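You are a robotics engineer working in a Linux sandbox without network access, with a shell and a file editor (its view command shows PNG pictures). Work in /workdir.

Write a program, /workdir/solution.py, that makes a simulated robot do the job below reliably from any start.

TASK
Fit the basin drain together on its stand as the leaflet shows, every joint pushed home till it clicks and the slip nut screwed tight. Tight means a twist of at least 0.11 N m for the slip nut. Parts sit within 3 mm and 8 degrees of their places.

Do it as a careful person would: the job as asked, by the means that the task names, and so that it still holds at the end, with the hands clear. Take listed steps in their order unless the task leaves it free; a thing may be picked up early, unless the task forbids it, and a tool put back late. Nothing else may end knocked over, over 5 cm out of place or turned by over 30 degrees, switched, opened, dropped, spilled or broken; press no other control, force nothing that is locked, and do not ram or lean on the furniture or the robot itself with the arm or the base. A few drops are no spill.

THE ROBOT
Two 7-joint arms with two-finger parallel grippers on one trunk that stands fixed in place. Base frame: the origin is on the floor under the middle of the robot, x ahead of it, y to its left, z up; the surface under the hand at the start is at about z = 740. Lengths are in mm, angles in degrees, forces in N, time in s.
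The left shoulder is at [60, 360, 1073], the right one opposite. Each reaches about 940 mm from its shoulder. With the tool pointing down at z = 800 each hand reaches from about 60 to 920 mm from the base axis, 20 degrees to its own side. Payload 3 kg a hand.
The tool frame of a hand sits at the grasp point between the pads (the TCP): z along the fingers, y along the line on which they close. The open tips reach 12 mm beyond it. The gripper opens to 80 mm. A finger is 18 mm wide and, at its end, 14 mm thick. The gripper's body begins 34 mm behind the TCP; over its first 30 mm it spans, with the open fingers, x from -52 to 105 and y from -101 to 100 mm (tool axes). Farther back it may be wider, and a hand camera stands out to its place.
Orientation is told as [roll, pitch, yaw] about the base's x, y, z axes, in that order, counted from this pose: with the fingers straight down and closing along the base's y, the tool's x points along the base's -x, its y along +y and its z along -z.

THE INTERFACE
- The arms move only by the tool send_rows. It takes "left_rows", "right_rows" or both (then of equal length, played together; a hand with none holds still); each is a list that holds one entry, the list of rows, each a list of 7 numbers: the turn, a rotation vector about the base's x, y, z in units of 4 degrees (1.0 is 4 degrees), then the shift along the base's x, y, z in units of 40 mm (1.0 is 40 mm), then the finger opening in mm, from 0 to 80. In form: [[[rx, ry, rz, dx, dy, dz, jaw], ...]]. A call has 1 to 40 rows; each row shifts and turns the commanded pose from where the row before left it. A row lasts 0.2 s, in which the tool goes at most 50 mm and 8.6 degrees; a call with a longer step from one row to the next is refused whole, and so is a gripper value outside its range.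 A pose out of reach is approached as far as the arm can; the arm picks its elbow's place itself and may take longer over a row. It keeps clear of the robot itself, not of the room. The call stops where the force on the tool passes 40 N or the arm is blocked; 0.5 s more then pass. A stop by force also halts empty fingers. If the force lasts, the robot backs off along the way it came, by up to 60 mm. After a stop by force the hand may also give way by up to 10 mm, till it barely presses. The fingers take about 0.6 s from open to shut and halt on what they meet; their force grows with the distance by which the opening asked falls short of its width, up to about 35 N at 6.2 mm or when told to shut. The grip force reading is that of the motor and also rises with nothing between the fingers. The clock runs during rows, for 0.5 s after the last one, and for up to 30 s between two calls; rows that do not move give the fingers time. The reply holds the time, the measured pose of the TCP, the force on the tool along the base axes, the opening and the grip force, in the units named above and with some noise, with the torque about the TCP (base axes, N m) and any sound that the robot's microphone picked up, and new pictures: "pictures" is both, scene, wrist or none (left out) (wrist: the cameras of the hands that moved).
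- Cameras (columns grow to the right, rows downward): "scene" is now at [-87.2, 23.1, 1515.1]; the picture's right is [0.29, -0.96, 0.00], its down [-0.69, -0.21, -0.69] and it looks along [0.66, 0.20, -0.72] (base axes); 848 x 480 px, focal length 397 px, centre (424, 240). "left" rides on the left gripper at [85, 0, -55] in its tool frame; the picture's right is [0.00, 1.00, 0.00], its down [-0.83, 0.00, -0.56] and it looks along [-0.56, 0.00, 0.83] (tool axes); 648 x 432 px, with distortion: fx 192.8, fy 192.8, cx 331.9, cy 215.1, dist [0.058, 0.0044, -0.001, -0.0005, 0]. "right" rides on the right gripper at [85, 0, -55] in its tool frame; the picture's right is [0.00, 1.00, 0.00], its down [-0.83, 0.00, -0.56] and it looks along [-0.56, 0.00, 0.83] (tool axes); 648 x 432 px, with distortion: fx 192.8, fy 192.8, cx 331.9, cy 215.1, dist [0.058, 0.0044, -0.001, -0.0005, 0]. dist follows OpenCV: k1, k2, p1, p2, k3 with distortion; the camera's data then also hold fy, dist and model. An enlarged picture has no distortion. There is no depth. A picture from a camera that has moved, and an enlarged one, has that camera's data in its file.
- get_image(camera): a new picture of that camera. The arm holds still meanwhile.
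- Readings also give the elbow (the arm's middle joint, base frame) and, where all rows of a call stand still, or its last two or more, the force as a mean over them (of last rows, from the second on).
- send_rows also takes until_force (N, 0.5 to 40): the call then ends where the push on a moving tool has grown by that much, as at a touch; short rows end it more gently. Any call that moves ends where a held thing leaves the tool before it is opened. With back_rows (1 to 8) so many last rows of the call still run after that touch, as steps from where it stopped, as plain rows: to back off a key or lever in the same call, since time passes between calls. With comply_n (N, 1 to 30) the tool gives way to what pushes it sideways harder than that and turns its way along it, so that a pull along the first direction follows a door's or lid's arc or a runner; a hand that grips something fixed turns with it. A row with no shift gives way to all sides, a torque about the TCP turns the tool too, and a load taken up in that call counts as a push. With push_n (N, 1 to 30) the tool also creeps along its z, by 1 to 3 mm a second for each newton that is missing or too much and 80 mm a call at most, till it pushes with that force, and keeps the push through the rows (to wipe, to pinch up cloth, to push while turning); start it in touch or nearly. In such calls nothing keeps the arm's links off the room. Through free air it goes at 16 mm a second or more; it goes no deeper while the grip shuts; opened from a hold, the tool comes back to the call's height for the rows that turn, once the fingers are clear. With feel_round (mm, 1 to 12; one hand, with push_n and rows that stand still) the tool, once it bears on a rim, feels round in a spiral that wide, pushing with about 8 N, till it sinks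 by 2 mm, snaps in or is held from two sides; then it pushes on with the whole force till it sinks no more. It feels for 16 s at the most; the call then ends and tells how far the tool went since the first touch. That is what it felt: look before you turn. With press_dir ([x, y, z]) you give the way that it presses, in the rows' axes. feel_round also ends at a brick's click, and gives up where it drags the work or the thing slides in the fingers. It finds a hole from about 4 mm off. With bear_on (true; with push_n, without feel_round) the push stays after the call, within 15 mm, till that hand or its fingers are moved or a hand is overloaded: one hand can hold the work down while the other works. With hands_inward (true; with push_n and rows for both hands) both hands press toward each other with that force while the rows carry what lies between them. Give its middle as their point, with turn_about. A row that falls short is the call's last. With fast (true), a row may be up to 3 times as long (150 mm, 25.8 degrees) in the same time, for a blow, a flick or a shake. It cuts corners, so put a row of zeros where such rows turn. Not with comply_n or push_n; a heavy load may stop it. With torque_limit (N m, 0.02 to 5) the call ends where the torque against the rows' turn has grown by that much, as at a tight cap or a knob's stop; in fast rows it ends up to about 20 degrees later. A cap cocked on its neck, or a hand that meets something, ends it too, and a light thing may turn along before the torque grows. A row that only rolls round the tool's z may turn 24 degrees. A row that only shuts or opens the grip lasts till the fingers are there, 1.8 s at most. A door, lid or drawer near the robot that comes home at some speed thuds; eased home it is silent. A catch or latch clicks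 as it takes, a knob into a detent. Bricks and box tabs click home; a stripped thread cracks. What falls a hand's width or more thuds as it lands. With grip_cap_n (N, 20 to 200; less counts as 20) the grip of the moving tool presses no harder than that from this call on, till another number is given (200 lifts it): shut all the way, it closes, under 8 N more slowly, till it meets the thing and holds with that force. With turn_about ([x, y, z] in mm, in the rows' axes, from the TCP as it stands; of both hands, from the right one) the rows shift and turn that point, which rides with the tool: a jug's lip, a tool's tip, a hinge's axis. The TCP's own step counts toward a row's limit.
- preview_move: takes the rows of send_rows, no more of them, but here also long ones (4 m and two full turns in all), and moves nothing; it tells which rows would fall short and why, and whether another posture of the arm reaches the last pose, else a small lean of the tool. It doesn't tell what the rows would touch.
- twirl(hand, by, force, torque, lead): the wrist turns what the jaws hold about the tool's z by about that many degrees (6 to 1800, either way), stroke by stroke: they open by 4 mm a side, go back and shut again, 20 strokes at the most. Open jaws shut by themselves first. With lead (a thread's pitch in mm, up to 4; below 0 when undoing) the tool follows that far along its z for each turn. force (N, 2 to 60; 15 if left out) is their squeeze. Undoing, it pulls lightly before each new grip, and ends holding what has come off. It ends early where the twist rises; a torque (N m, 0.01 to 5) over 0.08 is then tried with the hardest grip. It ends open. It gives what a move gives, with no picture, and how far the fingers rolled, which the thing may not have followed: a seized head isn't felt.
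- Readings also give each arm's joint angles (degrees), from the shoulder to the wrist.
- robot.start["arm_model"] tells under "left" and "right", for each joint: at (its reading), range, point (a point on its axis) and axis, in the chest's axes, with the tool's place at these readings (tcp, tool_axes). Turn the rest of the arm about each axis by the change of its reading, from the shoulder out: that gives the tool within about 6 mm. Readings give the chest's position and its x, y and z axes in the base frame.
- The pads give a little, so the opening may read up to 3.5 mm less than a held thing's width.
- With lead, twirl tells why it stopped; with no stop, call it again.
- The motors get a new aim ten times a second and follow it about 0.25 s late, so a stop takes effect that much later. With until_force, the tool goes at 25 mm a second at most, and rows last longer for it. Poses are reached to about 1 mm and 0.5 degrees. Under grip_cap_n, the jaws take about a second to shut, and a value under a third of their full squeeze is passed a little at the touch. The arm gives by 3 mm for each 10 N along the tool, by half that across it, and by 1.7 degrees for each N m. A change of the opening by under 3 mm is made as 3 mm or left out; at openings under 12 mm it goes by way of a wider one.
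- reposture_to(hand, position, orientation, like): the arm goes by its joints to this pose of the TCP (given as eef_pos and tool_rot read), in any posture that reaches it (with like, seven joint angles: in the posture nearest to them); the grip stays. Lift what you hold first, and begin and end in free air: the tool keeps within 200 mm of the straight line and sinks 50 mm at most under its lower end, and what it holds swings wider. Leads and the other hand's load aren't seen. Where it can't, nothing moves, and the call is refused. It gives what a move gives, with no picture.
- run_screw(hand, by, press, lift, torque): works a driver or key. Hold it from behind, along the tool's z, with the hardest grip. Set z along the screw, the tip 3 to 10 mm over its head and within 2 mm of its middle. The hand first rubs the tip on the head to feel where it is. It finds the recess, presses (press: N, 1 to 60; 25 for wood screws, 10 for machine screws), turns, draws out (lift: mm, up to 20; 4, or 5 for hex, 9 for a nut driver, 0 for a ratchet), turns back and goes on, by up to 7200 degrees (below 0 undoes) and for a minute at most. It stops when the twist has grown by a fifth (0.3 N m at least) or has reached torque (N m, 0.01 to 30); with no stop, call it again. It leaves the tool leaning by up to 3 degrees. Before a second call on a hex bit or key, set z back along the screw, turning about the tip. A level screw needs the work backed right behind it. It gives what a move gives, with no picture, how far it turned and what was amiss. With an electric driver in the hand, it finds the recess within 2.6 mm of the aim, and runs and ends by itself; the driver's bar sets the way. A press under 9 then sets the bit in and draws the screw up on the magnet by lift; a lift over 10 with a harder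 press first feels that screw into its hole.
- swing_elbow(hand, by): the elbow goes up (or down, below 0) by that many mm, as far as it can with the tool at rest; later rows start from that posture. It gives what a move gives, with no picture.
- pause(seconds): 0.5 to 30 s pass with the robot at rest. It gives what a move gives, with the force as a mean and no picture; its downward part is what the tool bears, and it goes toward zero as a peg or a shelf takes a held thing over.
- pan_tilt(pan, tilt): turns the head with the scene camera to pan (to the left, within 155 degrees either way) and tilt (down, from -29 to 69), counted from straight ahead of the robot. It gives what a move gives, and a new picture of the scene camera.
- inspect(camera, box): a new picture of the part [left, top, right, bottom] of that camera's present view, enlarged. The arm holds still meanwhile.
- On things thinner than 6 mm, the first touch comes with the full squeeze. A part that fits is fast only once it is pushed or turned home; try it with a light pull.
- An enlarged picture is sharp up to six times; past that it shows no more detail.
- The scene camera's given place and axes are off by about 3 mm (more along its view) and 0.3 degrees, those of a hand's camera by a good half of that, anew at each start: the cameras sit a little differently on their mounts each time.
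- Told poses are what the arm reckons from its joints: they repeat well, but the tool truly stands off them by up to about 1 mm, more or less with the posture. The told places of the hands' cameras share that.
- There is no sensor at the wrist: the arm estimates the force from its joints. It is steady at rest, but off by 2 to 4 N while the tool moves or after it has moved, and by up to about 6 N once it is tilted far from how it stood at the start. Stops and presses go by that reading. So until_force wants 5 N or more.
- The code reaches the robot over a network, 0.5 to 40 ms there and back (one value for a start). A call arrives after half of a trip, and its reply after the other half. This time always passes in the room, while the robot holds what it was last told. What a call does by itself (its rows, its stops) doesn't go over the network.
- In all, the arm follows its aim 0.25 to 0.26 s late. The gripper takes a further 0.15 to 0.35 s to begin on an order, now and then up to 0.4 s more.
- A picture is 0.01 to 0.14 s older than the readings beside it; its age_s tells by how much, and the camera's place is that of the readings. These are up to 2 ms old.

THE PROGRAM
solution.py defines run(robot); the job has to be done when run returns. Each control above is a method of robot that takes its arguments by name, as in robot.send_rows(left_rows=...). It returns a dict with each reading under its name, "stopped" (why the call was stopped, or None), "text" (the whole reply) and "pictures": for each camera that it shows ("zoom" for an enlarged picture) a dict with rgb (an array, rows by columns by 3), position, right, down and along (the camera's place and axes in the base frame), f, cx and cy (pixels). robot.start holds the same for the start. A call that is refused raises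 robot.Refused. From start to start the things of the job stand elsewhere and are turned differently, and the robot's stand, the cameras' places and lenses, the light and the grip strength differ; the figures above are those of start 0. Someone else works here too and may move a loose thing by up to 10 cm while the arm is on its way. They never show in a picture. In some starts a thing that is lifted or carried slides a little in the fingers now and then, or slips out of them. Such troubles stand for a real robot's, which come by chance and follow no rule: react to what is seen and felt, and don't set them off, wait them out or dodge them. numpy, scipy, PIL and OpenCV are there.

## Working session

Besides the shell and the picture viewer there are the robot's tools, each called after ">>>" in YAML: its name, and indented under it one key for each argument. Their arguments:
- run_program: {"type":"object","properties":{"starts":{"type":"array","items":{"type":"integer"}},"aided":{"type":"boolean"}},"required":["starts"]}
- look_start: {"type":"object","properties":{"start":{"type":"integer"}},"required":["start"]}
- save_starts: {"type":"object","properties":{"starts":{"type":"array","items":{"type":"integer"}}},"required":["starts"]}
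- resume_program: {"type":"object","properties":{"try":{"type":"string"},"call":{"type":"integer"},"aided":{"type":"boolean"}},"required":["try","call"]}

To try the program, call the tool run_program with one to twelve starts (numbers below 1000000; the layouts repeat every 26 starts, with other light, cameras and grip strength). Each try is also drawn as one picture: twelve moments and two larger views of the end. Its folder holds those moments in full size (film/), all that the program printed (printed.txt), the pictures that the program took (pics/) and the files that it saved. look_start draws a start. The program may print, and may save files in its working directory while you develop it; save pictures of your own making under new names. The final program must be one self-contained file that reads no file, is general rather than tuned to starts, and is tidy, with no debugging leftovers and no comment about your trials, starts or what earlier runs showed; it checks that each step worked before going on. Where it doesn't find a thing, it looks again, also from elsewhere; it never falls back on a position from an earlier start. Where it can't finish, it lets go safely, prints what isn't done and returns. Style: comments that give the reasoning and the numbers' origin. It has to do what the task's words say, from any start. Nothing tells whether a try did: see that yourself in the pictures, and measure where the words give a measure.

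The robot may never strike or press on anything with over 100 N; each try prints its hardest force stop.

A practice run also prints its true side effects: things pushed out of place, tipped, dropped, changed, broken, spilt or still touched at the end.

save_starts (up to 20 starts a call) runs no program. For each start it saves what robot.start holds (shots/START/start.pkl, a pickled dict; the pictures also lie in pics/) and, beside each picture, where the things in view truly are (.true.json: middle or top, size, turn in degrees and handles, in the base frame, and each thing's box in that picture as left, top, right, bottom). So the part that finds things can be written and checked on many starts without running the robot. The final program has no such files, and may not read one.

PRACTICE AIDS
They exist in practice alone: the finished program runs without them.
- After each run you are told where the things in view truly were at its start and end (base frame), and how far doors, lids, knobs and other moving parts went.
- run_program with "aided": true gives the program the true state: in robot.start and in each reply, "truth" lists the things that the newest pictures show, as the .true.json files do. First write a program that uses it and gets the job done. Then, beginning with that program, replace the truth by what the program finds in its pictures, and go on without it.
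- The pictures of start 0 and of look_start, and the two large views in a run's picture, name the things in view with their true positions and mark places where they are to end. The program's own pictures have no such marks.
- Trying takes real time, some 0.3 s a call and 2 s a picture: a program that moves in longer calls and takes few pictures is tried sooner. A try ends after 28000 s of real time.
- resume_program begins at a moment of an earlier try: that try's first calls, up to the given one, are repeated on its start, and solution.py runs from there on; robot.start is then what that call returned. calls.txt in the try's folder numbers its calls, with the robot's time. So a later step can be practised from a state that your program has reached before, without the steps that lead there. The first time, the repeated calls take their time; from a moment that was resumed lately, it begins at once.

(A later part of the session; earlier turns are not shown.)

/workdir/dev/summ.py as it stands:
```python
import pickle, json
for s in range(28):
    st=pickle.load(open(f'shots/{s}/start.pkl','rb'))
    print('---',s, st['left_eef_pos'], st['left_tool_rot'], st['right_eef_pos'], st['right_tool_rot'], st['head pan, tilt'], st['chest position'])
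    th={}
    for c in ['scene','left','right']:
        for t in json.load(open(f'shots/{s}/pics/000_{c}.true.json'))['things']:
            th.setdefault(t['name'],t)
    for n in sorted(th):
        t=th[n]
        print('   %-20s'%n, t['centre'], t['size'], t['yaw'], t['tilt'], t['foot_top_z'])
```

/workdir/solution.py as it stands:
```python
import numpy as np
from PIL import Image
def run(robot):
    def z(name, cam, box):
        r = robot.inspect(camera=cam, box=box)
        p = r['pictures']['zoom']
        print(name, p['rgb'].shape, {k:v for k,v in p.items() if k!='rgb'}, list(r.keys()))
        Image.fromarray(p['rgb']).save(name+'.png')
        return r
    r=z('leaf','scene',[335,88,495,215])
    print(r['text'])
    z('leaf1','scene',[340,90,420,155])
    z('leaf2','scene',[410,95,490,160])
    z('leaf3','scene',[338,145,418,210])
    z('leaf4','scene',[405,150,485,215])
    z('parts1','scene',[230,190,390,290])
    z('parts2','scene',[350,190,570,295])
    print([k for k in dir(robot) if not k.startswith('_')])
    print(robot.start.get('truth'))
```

>>> run_program:
  starts: [2]
  aided: true

```text
start 2: the program ran to its end; ended at 1 s after 7 calls; force stops 0; side effects: none; picture: runs/004_start2/film.png
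truly, at the start (base frame, mm): drain stand middle [751.0, 185.0, 763.0], turned -87.0 degrees; chrome tailpiece middle [582.0, 522.0, 795.0], turned -103.0 degrees; medium drain pipe middle [551.0, 190.0, 764.0], turned -167.0 degrees; sanitary tee middle [700.0, 478.0, 768.0], turned 165.0 degrees; long drain pipe middle [597.0, 23.0, 764.0], turned 22.0 degrees; drain trap middle [746.0, -133.0, 769.0], turned -178.0 degrees; trap adapter middle [612.0, 296.0, 763.0], turned 156.0 degrees; slip nut middle [590.0, 386.0, 748.0], turned -119.0 degrees; short drain pipe middle [606.0, -108.0, 764.0], turned 163.0 degrees; test cap middle [604.0, 630.0, 750.0], turned -135.0 degrees
truly, at the end (base frame, mm): drain stand middle [751.0, 185.0, 763.0], turned -87.0 degrees; chrome tailpiece middle [582.0, 522.0, 795.0], turned -103.0 degrees; medium drain pipe middle [551.0, 190.0, 764.0], turned -167.0 degrees; sanitary tee middle [700.0, 478.0, 768.0], turned 165.0 degrees; long drain pipe middle [597.0, 23.0, 764.0], turned 22.0 degrees; drain trap middle [746.0, -133.0, 769.0], turned -178.0 degrees; trap adapter middle [612.0, 296.0, 763.0], turned 156.0 degrees; slip nut middle [590.0, 386.0, 748.0], turned -119.0 degrees; short drain pipe middle [606.0, -108.0, 764.0], turned 163.0 degrees; test cap middle [604.0, 630.0, 750.0], turned -135.0 degrees
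leaf4 (480, 848, 3) {'position': array([ -83.5,   14.6, 1517.8]), 'right': array([ 0.1777, -0.9841,  0.    ]), 'down': array([-0.6894, -0.1245, -0.7136]), 'along': array([ 0.7022,  0.1268, -0.7005]), 'f': 2885.0, 'cx': 268.9, 'cy': 664.6, 'age_s': 0.018} ['stopped', 'text', '7.38 times; it has an f, cx and cy of its own', 'truth', 'pictures']
parts1 (480, 848, 3) {'position': array([ -83.5,   14.6, 1517.8]), 'right': array([ 0.1777, -0.9841,  0.    ]), 'down': array([-0.6894, -0.1245, -0.7136]), 'along': array([ 0.7022,  0.1268, -0.7005]), 'f': 1875.3, 'cx': 971.2, 'cy': 240.0, 'age_s': 0.048} ['stopped', 'text', '4.80 times; it has an f, cx and cy of its own', 'truth', 'pictures']
parts2 (480, 848, 3) {'position': array([ -83.5,   14.6, 1517.8]), 'right': array([ 0.1777, -0.9841,  0.    ]), 'down': array([-0.6894, -0.1245, -0.7136]), 'along': array([ 0.7022,  0.1268, -0.7005]), 'f': 1505.9, 'cx': 285.2, 'cy': 230.4, 'age_s': 0.02} ['stopped', 'text', '3.85 times; it has an f, cx and cy of its own', 'truth', 'pictures']
['Refused', 'start']
[{'name': 'drain stand', 'centre': [751.0, 185.0, 763.0], 'size': [345.0, 130.0, 47.0], 'yaw': -87.0, 'tilt': 0, 'foot_top_z': [740.0, 787.0]}, {'name': 'chrome tailpiece', 'centre': [582.0, 522.0, 795.0], 'size': [32.0, 32.0, 110.0], 'yaw': -103.0, 'tilt': 0, 'foot_top_z': [740.0, 850.0]}, {'name': 'medium drain pipe', 'centre': [551.0, 190.0, 764.0], 'size': [48.0, 48.0, 76.0], 'yaw': -167.0, 'tilt': 90, 'foot_top_z': [740.0, 788.0]}, {'name': 'sanitary tee', 'centre': [700.0, 478.0, 768.0], 'size': [90.0, 57.0, 110.0], 'yaw': 165.0, 'tilt': 90, 'foot_top_z': [740.0, 797.0]}, {'name': 'long drain pipe', 'centre': [597.0, 23.0, 764.0], 'size': [48.0, 48.0, 100.0], 'yaw': 22.0, 'tilt': 90, 'foot_top_z': [740.0, 788.0]}, {'name': 'drain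 trap', 'centre': [746.0, -133.0, 769.0], 'size': [158.0, 57.0, 146.0], 'yaw': -178.0, 'tilt': 90, 'foot_top_z': [740.0, 797.0]}, {'name': 'trap adapter', 'centre': [612.0, 296.0, 763.0], 'size': [55.0, 55.0, 46.0], 'yaw': 156.0, 'tilt': 0, 'foot_top_z': [740.0, 786.0]}, {'name': 'slip nut', 'centre': [590.0, 386.0, 748.0], 'size': [53.0, 53.0, 16.0], 'yaw': -119.0, 'tilt': 0, 'foot_top_z': [740.0, 756.0]}, {'name': 'short drain pipe', 'centre': [606.0, -108.0, 764.0], 'size': [48.0, 48.0, 58.0], 'yaw': 163.0, 'tilt': 90, 'foot_top_z': [740.0, 788.0]}, {'name': 'test cap', 'centre': [604.0, 630.0, 750.0], 'size': [55.0, 55.0, 20.0], 'yaw': -135.0, 'tilt': 0, 'foot_top_z': [740.0, 760.0]}]
```

```bash
cd /workdir; ls -R runs/004_start2; cat runs/004_start2/printed.txt | head -20; cat runs/004_start2/calls.txt
```

```text
runs/004_start2:
calls.txt
film
film.png
leaf.png
leaf1.png
leaf2.png
leaf3.png
leaf4.png
parts1.png
parts2.png
pics
printed.txt
solution.py

runs/004_start2/film:
00_0s.png
01_0s.png
02_0s.png
03_0s.png
04_0s.png
05_0s.png
06_1s.png
07_1s.png
08_1s.png
09_1s.png
10_1s.png
11_1s.png

runs/004_start2/pics:
000_left.json
000_left.png
000_right.json
000_right.png
000_scene.json
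000_scene.png
001_zoom.json
001_zoom.png
002_zoom.json
002_zoom.png
003_zoom.json
003_zoom.png
004_zoom.json
004_zoom.png
005_zoom.json
005_zoom.png
006_zoom.json
006_zoom.png
007_zoom.json
007_zoom.png
leaf (480, 848, 3) {'position': array([ -83.5,   14.5, 1517.8]), 'right': array([ 0.1775, -0.9841,  0.    ]), 'down': array([-0.6894, -0.1244, -0.7136]), 'along': array([ 0.7023,  0.1267, -0.7005]), 'f': 1476.6, 'cx': 458.0, 'cy': 574.5, 'age_s': 0.037} ['stopped', 'text', '3.78 times; it has an f, cx and cy of its own', 'truth', 'pictures']
3.78 times; it has an f, cx and cy of its own
leaf1 (480, 848, 3) {'position': array([ -83.5,   14.5, 1517.8]), 'right': array([ 0.1777, -0.9841,  0.    ]), 'down': array([-0.6894, -0.1245, -0.7136]), 'along': array([ 0.7022,  0.1268, -0.7005]), 'f': 2885.0, 'cx': 748.9, 'cy': 1107.7, 'age_s': 0.044} ['stopped', 'text', '7.38 times; it has an f, cx and cy of its own', 'truth', 'pictures']
leaf2 (480, 848, 3) {'position': array([ -83.5,   14.6, 1517.8]), 'right': array([ 0.1777, -0.9841,  0.    ]), 'down': array([-0.6894, -0.1245, -0.7136]), 'along': array([ 0.7022,  0.1268, -0.7005]), 'f': 2885.0, 'cx': 232.0, 'cy': 1070.8, 'age_s': 0.04} ['stopped', 'text', '7.38 times; it has an f, cx and cy of its own', 'truth', 'pictures']
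leaf3 (480, 848, 3) {'position': array([ -83.5,   14.6, 1517.8]), 'right': array([ 0.1777, -0.9841,  0.    ]), 'down': array([-0.6894, -0.1245, -0.7136]), 'along': array([ 0.7022,  0.1268, -0.7006]), 'f': 2885.0, 'cx': 763.7, 'cy': 701.5, 'age_s': 0.022} ['stopped', 'text', '7.38 times; it has an f, cx and cy of its own', 'truth', 'pictures']
leaf4 (480, 848, 3) {'position': array([ -83.5,   14.6, 1517.8]), 'right': array([ 0.1777, -0.9841,  0.    ]), 'down': array([-0.6894, -0.1245, -0.7136]), 'along': array([ 0.7022,  0.1268, -0.7005]), 'f': 2885.0, 'cx': 268.9, 'cy': 664.6, 'age_s': 0.018} ['stopped', 'text', '7.38 times; it has an f, cx and cy of its own', 'truth', 'pictures']
parts1 (480, 848, 3) {'position': array([ -83.5,   14.6, 1517.8]), 'right': array([ 0.1777, -0.9841,  0.    ]), 'down': array([-0.6894, -0.1245, -0.7136]), 'along': array([ 0.7022,  0.1268, -0.7005]), 'f': 1875.3, 'cx': 971.2, 'cy': 240.0, 'age_s': 0.048} ['stopped', 'text', '4.80 times; it has an f, cx and cy of its own', 'truth', 'pictures']
parts2 (480, 848, 3) {'position': array([ -83.5,   14.6, 1517.8]), 'right': array([ 0.1777, -0.9841,  0.    ]), 'down': array([-0.6894, -0.1245, -0.7136]), 'along': array([ 0.7022,  0.1268, -0.7005]), 'f': 1505.9, 'cx': 285.2, 'cy': 230.4, 'age_s': 0.02} ['stopped', 'text', '3.85 times; it has an f, cx and cy of its own', 'truth', 'pictures']
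['Refused', 'start']
[{'name': 'drain stand', 'centre': [751.0, 185.0, 763.0], 'size': [345.0, 130.0, 47.0], 'yaw': -87.0, 'tilt': 0, 'foot_top_z': [740.0, 787.0]}, {'name': 'chrome tailpiece', 'centre': [582.0, 522.0, 795.0], 'size': [32.0, 32.0, 110.0], 'yaw': -103.0, 'tilt': 0, 'foot_top_z': [740.0, 850.0]}, {'name': 'medium drain pipe', 'centre': [551.0, 190.0, 764.0], 'size': [48.0, 48.0, 76.0], 'yaw': -167.0, 'tilt': 90, 'foot_top_z': [740.0, 788.0]}, {'name': 'sanitary tee', 'centre': [700.0, 478.0, 768.0], 'size': [90.0, 57.0, 110.0], 'yaw': 165.0, 'tilt': 90, 'foot_top_z': [740.0, 797.0]}, {'name': 'long drain pipe', 'centre': [597.0, 23.0, 764.0], 'size': [48.0, 48.0, 100.0], 'yaw': 22.0, 'tilt': 90, 'foot_top_z': [740.0, 788.0]}, {'name': 'drain trap', 'centre': [746.0, -133.0, 769.0], 'size': [158.0, 57.0, 146.0], 'yaw': -178.0, 'tilt': 90, 'foot_top_z': [740.0, 797.0]}, {'name': 'trap adapter', 'centre': [612.0, 296.0, 763.0], 'size': [55.0, 55.0, 46.0], 'yaw': 156.0, 'tilt': 0, 'foot_top_z': [740.0, 786.0]}, {'name': 'slip nut', 'centre': [590.0, 386.0, 748.0], 'size': [53.0, 53.0, 16.0], 'yaw': -119.0, 'tilt': 0, 'foot_top_z': [740.0, 756.0]}, {'name': 'short drain pipe', 'centre': [606.0, -108.0, 764.0], 'size': [48.0, 48.0, 58.0], 'yaw': 163.0, 'tilt': 90, 'foot_top_z': [740.0, 788.0]}, {'name': 'test cap', 'centre': [604.0, 630.0, 750.0], 'size': [55.0, 55.0, 20.0], 'yaw': -135.0, 'tilt': 0, 'foot_top_z': [740.0, 760.0]}]
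1 0.0 s inspect
2 0.3 s inspect
3 0.5 s inspect
4 0.8 s inspect
5 1.0 s inspect
6 1.2 s inspect
7 1.4 s inspect
```

View /workdir/runs/004_start2/leaf.png

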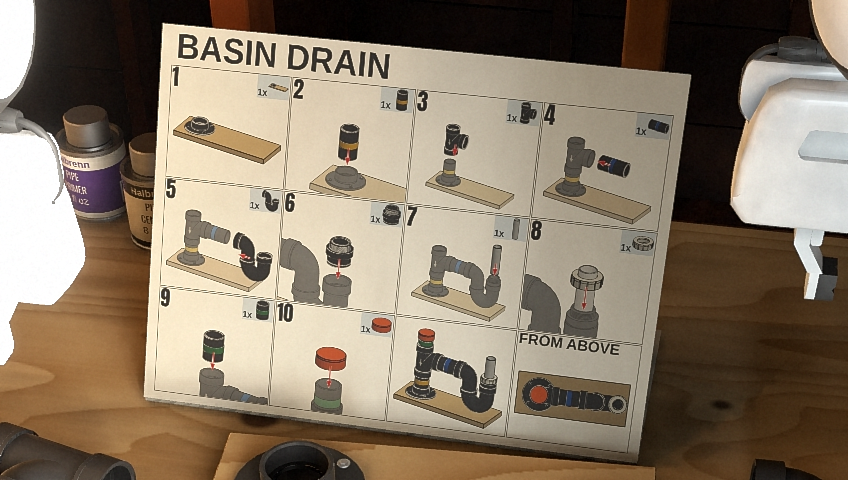

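View /workdir/runs/004_start2/leaf1.png

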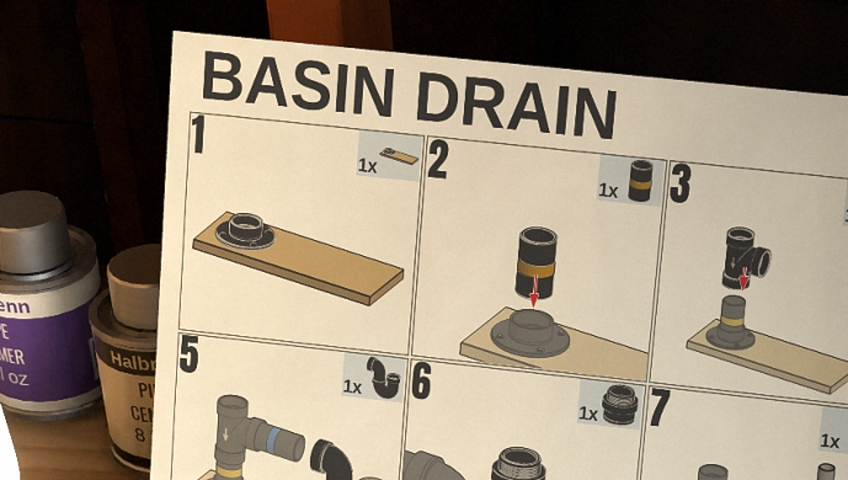

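View /workdir/runs/004_start2/leaf2.png

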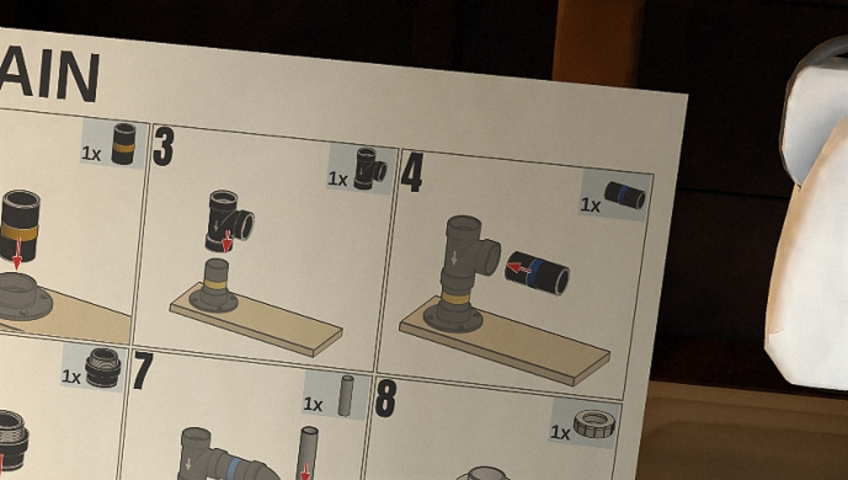

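View /workdir/runs/004_start2/leaf4.png

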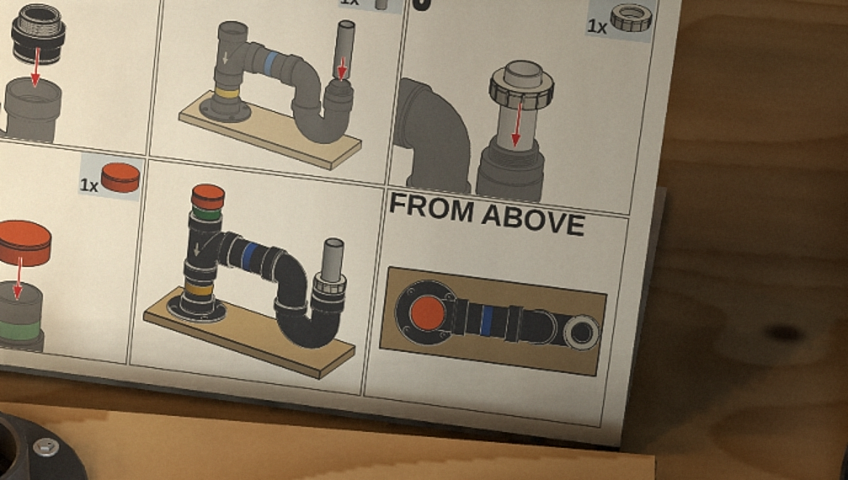

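View /workdir/runs/004_start2/parts1.png

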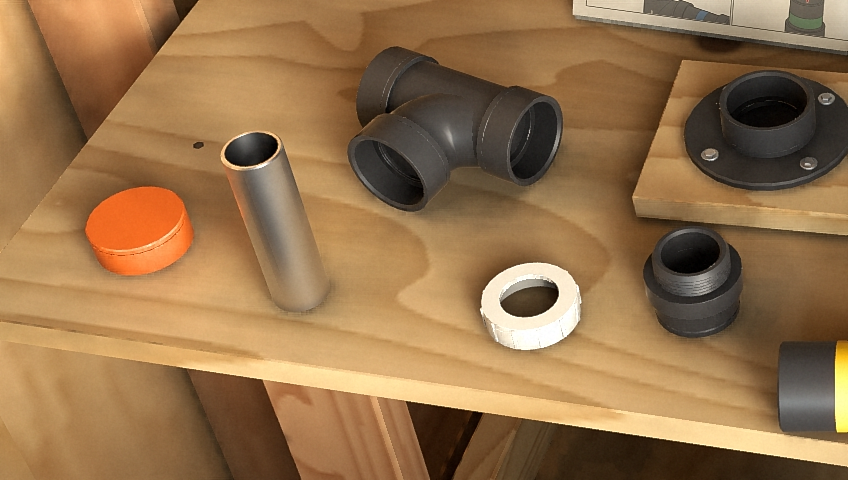

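View /workdir/runs/004_start2/parts2.png

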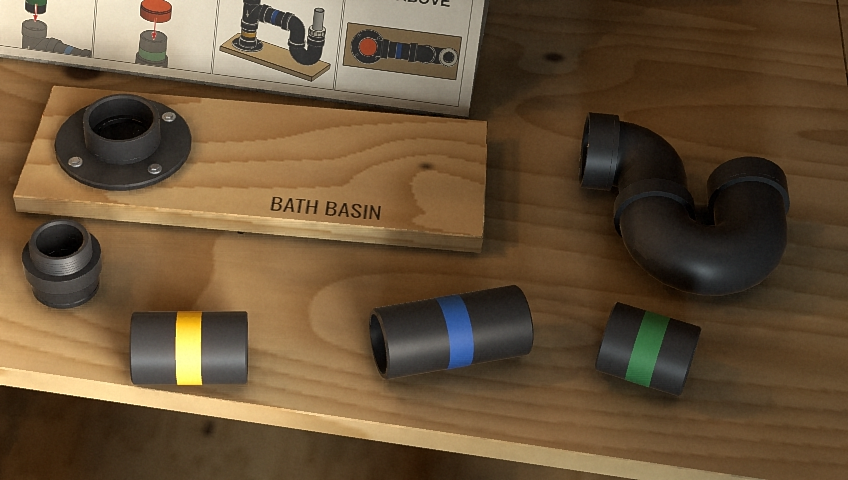

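View /workdir/runs/004_start2/film.png

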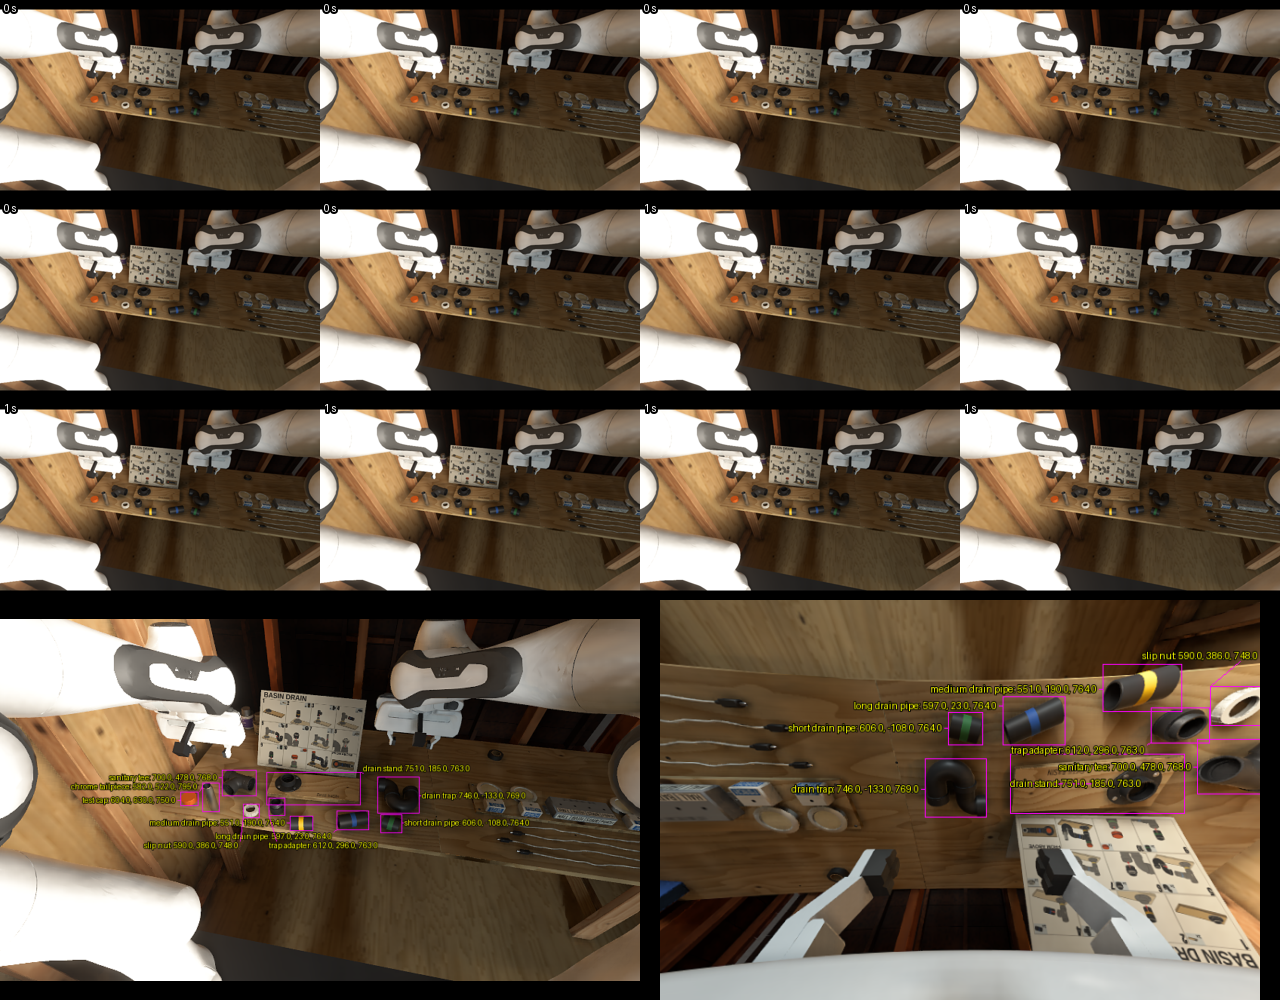

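```bash
cd /workdir
cat > dev/basic.py <<'E'
import numpy as np, pickle
from scipy.spatial.transform import Rotation as Rot
R0=np.diag([-1.,1,-1])
def rpy2R(r): return Rot.from_euler('xyz',r,degrees=True).as_matrix()@R0
def R2rpy(R): return Rot.from_matrix(R@R0).as_euler('xyz',degrees=True)
class B:
    def __init__(s,robot):
        s.r=robot; s.st=dict(robot.start); s.jaw={h:min(80,s.st[h+'_grip_width']) for h in('left','right')}
        s.n=0
    def up(s,r):
        s.st.update(r); return r
    def pose(s,h): return np.array(s.st[h+'_eef_pos'],float), rpy2R(s.st[h+'_tool_rot'])
    def show(s,h,tag=''):
        st=s.st
        print(tag,h,'t',st.get('t'),'p',st[h+'_eef_pos'],'rot',st[h+'_tool_rot'],'F',st[h+'_ft_force'],'M',st[h+'_moment'],'w',st[h+'_grip_width'],'gf',st[h+'_grip_force'],'q',st[h+'_joint angles'],'STOP',st['stopped'])
    def rows(s,h,rows,**k):
        k.setdefault('pictures','none')
        return s.up(s.r.send_rows(**{h+'_rows':[rows]},**k))
    def go(s,h,p,R=None,jaw=None,v=35,w=7,**k):
        p0,Ra=s.pose(h)
        if R is None: R=Ra
        if np.shape(R)==(3,): R=rpy2R(R)
        if jaw is not None: s.jaw[h]=jaw
        d=np.array(p,float)-p0; rv=Rot.from_matrix(R@Ra.T).as_rotvec(degrees=True)
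        n=int(max(1,np.ceil(np.linalg.norm(d)/v),np.ceil(np.linalg.norm(rv)/w)))
        row=[*map(float,rv/4/n),*map(float,d/40/n),float(s.jaw[h])]
        while n>0:
            r=s.rows(h,[row]*min(n,40),**k); n-=40
            if r['stopped']: break
        return r
    def grip(s,h,j,n=1,**k):
        s.jaw[h]=j
        return s.rows(h,[[0,0,0,0,0,0,j]]*n,**k)
    def campose(s,h):
        p,R=s.pose(h)
        return p+R@[85,0,-55], R@np.array([[0,1,0],[-.8274,0,-.5617],[-.5617,0,.8274]]).T
    def zoom(s,cam,pt,rad):
        if cam=='scene':
            c=s.r.start['pictures']['scene']; pos=c['position']; Rc=np.array([c['right'],c['down'],c['along']]).T; f,cx,cy=c['f'],c['cx'],c['cy']; W,H=848,480
        else:
            pos,Rc=s.campose(cam); c=s.r.start['pictures'][cam]; f,cx,cy=c['f'],c['cx'],c['cy']; W,H=648,432
        q=(np.array(pt)-pos)@Rc; u=cx+f*q[0]/q[2]; v=cy+f*q[1]/q[2]; r=f*rad/q[2]
        box=[int(max(0,u-r)),int(max(0,v-r)),int(min(W,u+r)),int(min(H,v+r))]
        r=s.r.inspect(camera=cam,box=box); s.st['truth']=r.get('truth')
        return r['pictures']['zoom']
E
cat > dev/mk.sh <<'E'
#!/bin/bash
# usage: mk.sh files... -> solution.py
cd /workdir/dev; cat "$@" > ../solution.py
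E
chmod +x dev/mk.sh
cat > dev/x1.py <<'E'
def run(robot):
    b=B(robot); T={t['name']:t for t in robot.start['truth']}
    def look(h,name,yaw,pitch,d,rad,dz=0):
        c=np.array(T[name]['centre'])+[0,0,dz]
        R=rpy2R([0,pitch,yaw]); ax=R@np.array([-.5617,0,.8274])
        p=c-ax*d-R@[85,0,-55]
        b.go(h,p,R); b.show(h,name)
        z=b.zoom(h,c,rad); print(z['f'],z['cx'],z['cy'],z['rgb'].shape)
    T['flange']={'centre':[751-6,185+118,775]}
    b.go('left',[476,400,1000])
    look('left','sanitary tee',0,30,260,75)
    look('left','sanitary tee',0,0,260,75)
    look('left','sanitary tee',70,-10,260,75)
    look('left','flange',0,0,230,60)
    look('left','flange',0,30,230,60)
    look('left','trap adapter',0,0,200,40)
    look('left','trap adapter',0,-25,230,40)
    look('left','slip nut',0,0,210,40)
    look('left','test cap',30,-15,280,40)
    look('left','chrome tailpiece',30,-15,260,70)
    look('right','drain trap',0,30,260,100)
    look('right','drain trap',0,0,260,100)
    look('right','drain trap',-80,0,260,100)
    look('right','long drain pipe',-60,0,220,65)
    for n in T:
        b.zoom('scene',T[n]['centre'],100)
    r=b.grip('right',80,pictures='both'); print(r['text'])
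    robot.inspect(camera='right',box=[200,230,460,400])
    r=b.grip('right',0,pictures='none'); print(r['text'])
    robot.inspect(camera='right',box=[260,240,400,340])
E
dev/mk.sh basic.py x1.py
```

```text
(no output)
```

>>> run_program:
  starts: [2]
  aided: true

```text
start 2: the program ran to its end; ended at 34 s after 44 calls; force stops 0; side effects: none; picture: runs/005_start2/film.png
truly, at the start (base frame, mm): drain stand middle [751.0, 185.0, 763.0], turned -87.0 degrees; chrome tailpiece middle [582.0, 522.0, 795.0], turned -103.0 degrees; medium drain pipe middle [551.0, 190.0, 764.0], turned -167.0 degrees; sanitary tee middle [700.0, 478.0, 768.0], turned 165.0 degrees; long drain pipe middle [597.0, 23.0, 764.0], turned 22.0 degrees; drain trap middle [746.0, -133.0, 769.0], turned -178.0 degrees; trap adapter middle [612.0, 296.0, 763.0], turned 156.0 degrees; slip nut middle [590.0, 386.0, 748.0], turned -119.0 degrees; short drain pipe middle [606.0, -108.0, 764.0], turned 163.0 degrees; test cap middle [604.0, 630.0, 750.0], turned -135.0 degrees
truly, at the end (base frame, mm): drain stand middle [751.0, 185.0, 763.0], turned -87.0 degrees; chrome tailpiece middle [582.0, 522.0, 795.0], turned -103.0 degrees; medium drain pipe middle [551.0, 190.0, 764.0], turned -167.0 degrees; sanitary tee middle [700.0, 478.0, 768.0], turned 165.0 degrees; long drain pipe middle [597.0, 23.0, 764.0], turned 22.0 degrees; drain trap middle [746.0, -133.0, 769.0], turned -178.0 degrees; trap adapter middle [612.0, 296.0, 763.0], turned 156.0 degrees; slip nut middle [590.0, 386.0, 748.0], turned -119.0 degrees; short drain pipe middle [606.0, -108.0, 764.0], turned 163.0 degrees; test cap middle [604.0, 630.0, 750.0], turned -135.0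 degrees; leaflet middle [944.0, 240.0, 873.0], turned -91.0 degrees
 p [733.9, -126.1, 972.7] rot [-0.3, 23.0, 0.1] F [1.3, -1.4, 0.9] M [-0.12, 0.16, -0.44] w 79.9 gf 0.1 q [15.4, 64.7, 5.5, 28.5, 2.0, 108.8, 18.9] STOP None
646.6 338.3 193.6 (436, 648, 3)
drain trap right t 26.5 p [685.4, -133.2, 929.1] rot [0.2, 0.1, -0.2] F [0.0, -1.7, 1.3] M [0.24, 0.2, -0.12] w 79.9 gf 0.1 q [18.4, 28.9, 1.7, 99.5, -0.8, 51.6, 20.6] STOP None
569.5 326.5 219.6 (436, 648, 3)
drain trap right t 29.5 p [735.7, -72.2, 929.1] rot [0.1, -0.2, -80.1] F [0.9, -1.0, 2.6] M [0.02, -0.02, -0.08] w 79.9 gf 0.1 q [31.2, 42.2, -11.0, 77.9, 8.1, 60.7, 99.1] STOP None
569.5 326.5 219.6 (436, 648, 3)
long drain pipe right t 31.2 p [577.7, 54.4, 891.7] rot [0.4, 0.0, -59.8] F [1.9, -2.8, 0.1] M [0.23, 0.33, -0.21] w 79.9 gf 0.0 q [43.2, 31.8, -5.1, 101.1, 3.5, 46.8, 96.3] STOP None
741.8 327.2 225.8 (436, 648, 3)
t: 32.3
left_eef_pos: [495.6, 472.1, 933.6]
left_tool_rot: [0.3, -14.9, 29.9]
left_ft_force: [-1.0, 1.0, 0.4]
left_mean force: [-1.0, 1.02, 0.46]
left_moment: [-0.06, 0.04, -0.14]
left_grip_width: 79.9
left_grip_force: 0.0
left_joint angles: [-21.3, -7.2, 6.6, 155.4, -11.1, 17.7, 25.5]
left_elbow: [102.1, 365.7, 1397.1]
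right_eef_pos: [577.7, 54.6, 891.4]
right_tool_rot: [0.3, 0.1, -59.8]
right_ft_force: [1.3, -2.0, 0.0]
right_mean force: [1.38, -2.08, 0.04]
right_moment: [0.23, 0.32, -0.2]
right_grip_width: 79.9
right_grip_force: 0.0
right_joint angles: [43.1, 31.8, -5.0, 101.0, 3.7, 47.0, 96.2]
right_elbow: [236.8, -204.0, 1298.0]
right joints allow a turn about the tool's z of: [50.0, -340.0]
chest position: [0.2, -0.0, 1073.0]
chest axes: [[1.0, 0.0, 0.0], [0.0, 1.0, 0.0], [0.0, 0.0, 1.0]]
head pan, tilt: [10.2, 44.5]
t: 33.6
left_eef_pos: [495.6, 472.1, 933.6]
left_tool_rot: [0.3, -14.9, 29.9]
left_ft_force: [-1.0, 1.0, 0.5]
left_mean force: [-0.99, 1.03, 0.45]
left_moment: [-0.06, 0.03, -0.14]
left_grip_width: 79.9
left_grip_force: 0.0
left_joint angles: [-21.3, -7.2, 6.6, 155.4, -11.1, 17.7, 25.5]
left_elbow: [102.1, 365.7, 1397.1]
right_eef_pos: [577.7, 55.2, 891.3]
right_tool_rot: [0.3, 0.1, -59.8]
right_ft_force: [1.2, -1.7, 0.2]
right_mean force: [1.29, -1.85, 0.13]
right_moment: [0.21, 0.22, -0.21]
right_grip_width: 0.0
right_grip_force: 30.8
right_joint angles: [43.2, 31.9, -5.0, 101.0, 3.7, 47.0, 96.3]
right_elbow: [238.1, -202.9, 1297.9]
right joints allow a turn about the tool's z of: [50.0, -340.0]
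chest position: [0.2, -0.0, 1073.0]
chest axes: [[1.0, 0.0, 0.0], [0.0, 1.0, 0.0], [0.0, 0.0, 1.0]]
head pan, tilt: [10.2, 44.5]
```

```bash
cd /workdir; cut -c1-220 runs/005_start2/printed.txt | head -24; ls runs/005_start2/pics | grep png | tr '\n' ' '
cat > dev/mont.py <<'E'
import sys
from PIL import Image, ImageDraw
# mont.py out cols cellw files...
out,cols,cw=sys.argv[1],int(sys.argv[2]),int(sys.argv[3]); fs=sys.argv[4:]
ims=[Image.open(f).convert('RGB') for f in fs]
ims=[i.resize((cw,int(i.height*cw/i.width)),Image.LANCZOS) for i in ims]
ch=max(i.height for i in ims)
W=Image.new('RGB',(cols*cw,ch*((len(ims)+cols-1)//cols)))
for k,i in enumerate(ims):
    ImageDraw.Draw(i).text((3,3),'/'.join(fs[k].split('/')[-1:]),fill=(0,255,255))
    W.paste(i,((k%cols)*cw,(k//cols)*ch))
W.save(out)
E
cd runs/005_start2/pics; python3 /workdir/dev/mont.py /workdir/dev/m.png 3 560 00[1-9]_zoom.png 01[0-2]_zoom.png
```

```text
sanitary tee left t 3.6 p [727.0, 478.1, 937.1] rot [-0.1, 29.8, 0.0] F [-2.3, -0.3, -0.7] M [0.09, 0.0, -0.02] w 79.9 gf 0.1 q [-7.6, 57.0, -2.2, 47.6, -2.8, 104.9, -9.3] STOP None
761.4 325.3 220.3 (436, 648, 3)
sanitary tee left t 6.0 p [639.7, 478.2, 928.2] rot [0.3, 0.0, 0.1] F [-0.9, -0.2, 0.7] M [0.1, -0.16, -0.18] w 79.9 gf 0.0 q [-10.0, 17.6, -1.5, 117.5, 0.2, 44.8, -11.5] STOP None
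754.7 329.4 222.1 (436, 648, 3)
sanitary tee left t 8.8 p [669.9, 395.9, 914.4] rot [0.0, -9.9, 69.9] F [-0.5, 0.6, 0.3] M [-0.03, -0.11, -0.1] w 79.9 gf 0.0 q [11.1, 21.1, -13.3, 116.6, -7.1, 39.4, 74.0] STOP None
754.7 325.3 218.4 (436, 648, 3)
flange left t 12.3 p [699.4, 303.4, 911.0] rot [-0.2, 0.3, 0.2] F [-0.3, 1.4, -1.4] M [-0.12, -0.25, -0.01] w 79.9 gf 0.0 q [0.7, 26.9, 4.8, 105.7, -2.6, 47.7, 6.8] STOP None
844.4 327.8 214.1 (436, 648, 3)
flange left t 14.0 p [763.8, 302.8, 913.4] rot [-0.3, 25.7, -0.4] F [-1.5, 0.3, -0.9] M [0.0, -0.14, -0.01] w 79.9 gf 0.1 q [2.7, 68.5, 4.3, 29.8, -1.7, 107.3, 4.7] STOP None
828.2 323.4 218.4 (436, 648, 3)
trap adapter left t 16.2 p [583.8, 296.4, 873.8] rot [0.1, -0.3, 0.2] F [-0.7, 1.1, 0.0] M [-0.2, -0.06, -0.14] w 79.9 gf 0.1 q [1.7, 14.8, 5.1, 132.2, -2.7, 32.7, 9.1] STOP None
1095.7 331.8 221.2 (436, 648, 3)
trap adapter left t 17.9 p [515.0, 296.1, 866.8] rot [-0.1, -24.5, 0.2] F [-0.3, 0.4, 0.2] M [-0.07, 0.01, -0.09] w 79.9 gf 0.0 q [48.2, 11.8, -47.6, 155.5, -42.1, -11.1, 46.5] STOP None
1257.7 326.6 215.3 (436, 648, 3)
slip nut left t 19.6 p [556.2, 386.0, 866.6] rot [-0.2, 0.1, 0.0] F [-1.5, -1.6, 0.5] M [0.06, -0.17, -0.09] w 79.9 gf 0.0 q [-18.0, 12.3, 14.4, 138.1, -5.7, 30.2, 1.0] STOP None
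1154.2 326.1 215.6 (436, 648, 3)
test cap left t 21.4 p [503.9, 571.8, 902.3] rot [-0.1, -15.3, 30.0] F [0.2, 0.5, 1.1] M [-0.01, -0.02, -0.14] w 79.9 gf 0.1 q [-27.5, 3.9, 1.5, 148.9, -5.2, 12.1, 8.8] STOP None
1530.1 327.2 230.6 (436, 648, 3)
chrome tailpiece left t 22.7 p [495.4, 471.7, 933.3] rot [0.4, -15.0, 30.0] F [0.4, 1.1, -0.2] M [-0.09, 0.09, -0.06] w 79.9 gf 0.1 q [-21.4, -7.2, 6.8, 155.5, -11.5, 17.6, 26.0] STOP None
812.1 327.5 218.2 (436, 648, 3)
drain trap right t 24.9 p [733.9, -126.1, 972.7] rot [-0.3, 23.0, 0.1] F [1.3, -1.4, 0.9] M [-0.12, 0.16, -0.44] w 79.9 gf 0.1 q [15.4, 64.7, 5.5, 28.5, 2.0, 108.8, 18.9] STOP None
646.6 338.3 193.6 (436, 648, 3)
drain trap right t 26.5 p [685.4, -133.2, 929.1] rot [0.2, 0.1, -0.2] F [0.0, -1.7, 1.3] M [0.24, 0.2, -0.12] w 79.9 gf 0.1 q [18.4, 28.9, 1.7, 99.5, -0.8, 51.6, 20.6] STOP None
569.5 326.5 219.6 (436, 648, 3)
000_left.png 000_right.png 000_scene.png 003_zoom.png 006_zoom.png 008_zoom.png 011_zoom.png 013_zoom.png 015_zoom.png 018_zoom.png 020_zoom.png 022_zoom.png 024_zoom.png 027_zoom.png 029_zoom.png 031_zoom.png 034_zoom.png 035_zoom.png 036_zoom.png 037_zoom.png 038_zoom.png 039_zoom.png 040_zoom.png 041_zoom.png 042_zoom.png 043_zoom.png 044_zoom.png 045_zoom.png 046_right.png 046_scene.png 047_zoom.png 049_zoom.png 
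```

View /workdir/dev/m.png

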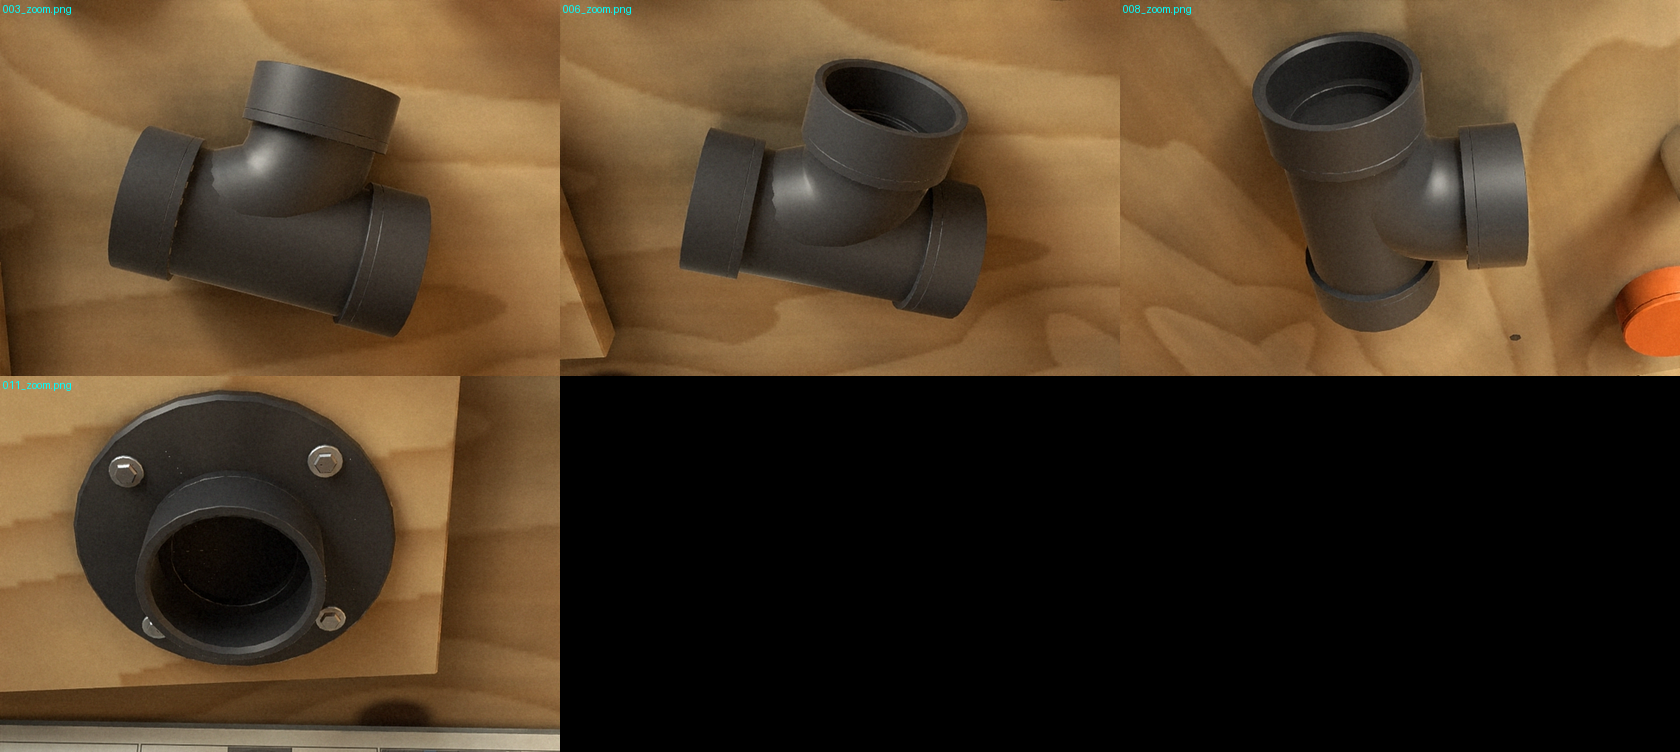

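```bash
cd /workdir/runs/005_start2/pics; python3 /workdir/dev/mont.py /workdir/dev/m.png 3 560 013_zoom.png 015_zoom.png 018_zoom.png 020_zoom.png 022_zoom.png 024_zoom.png 027_zoom.png 029_zoom.png 031_zoom.png 034_zoom.png 047_zoom.png 049_zoom.png
```

```text
(no output)
```

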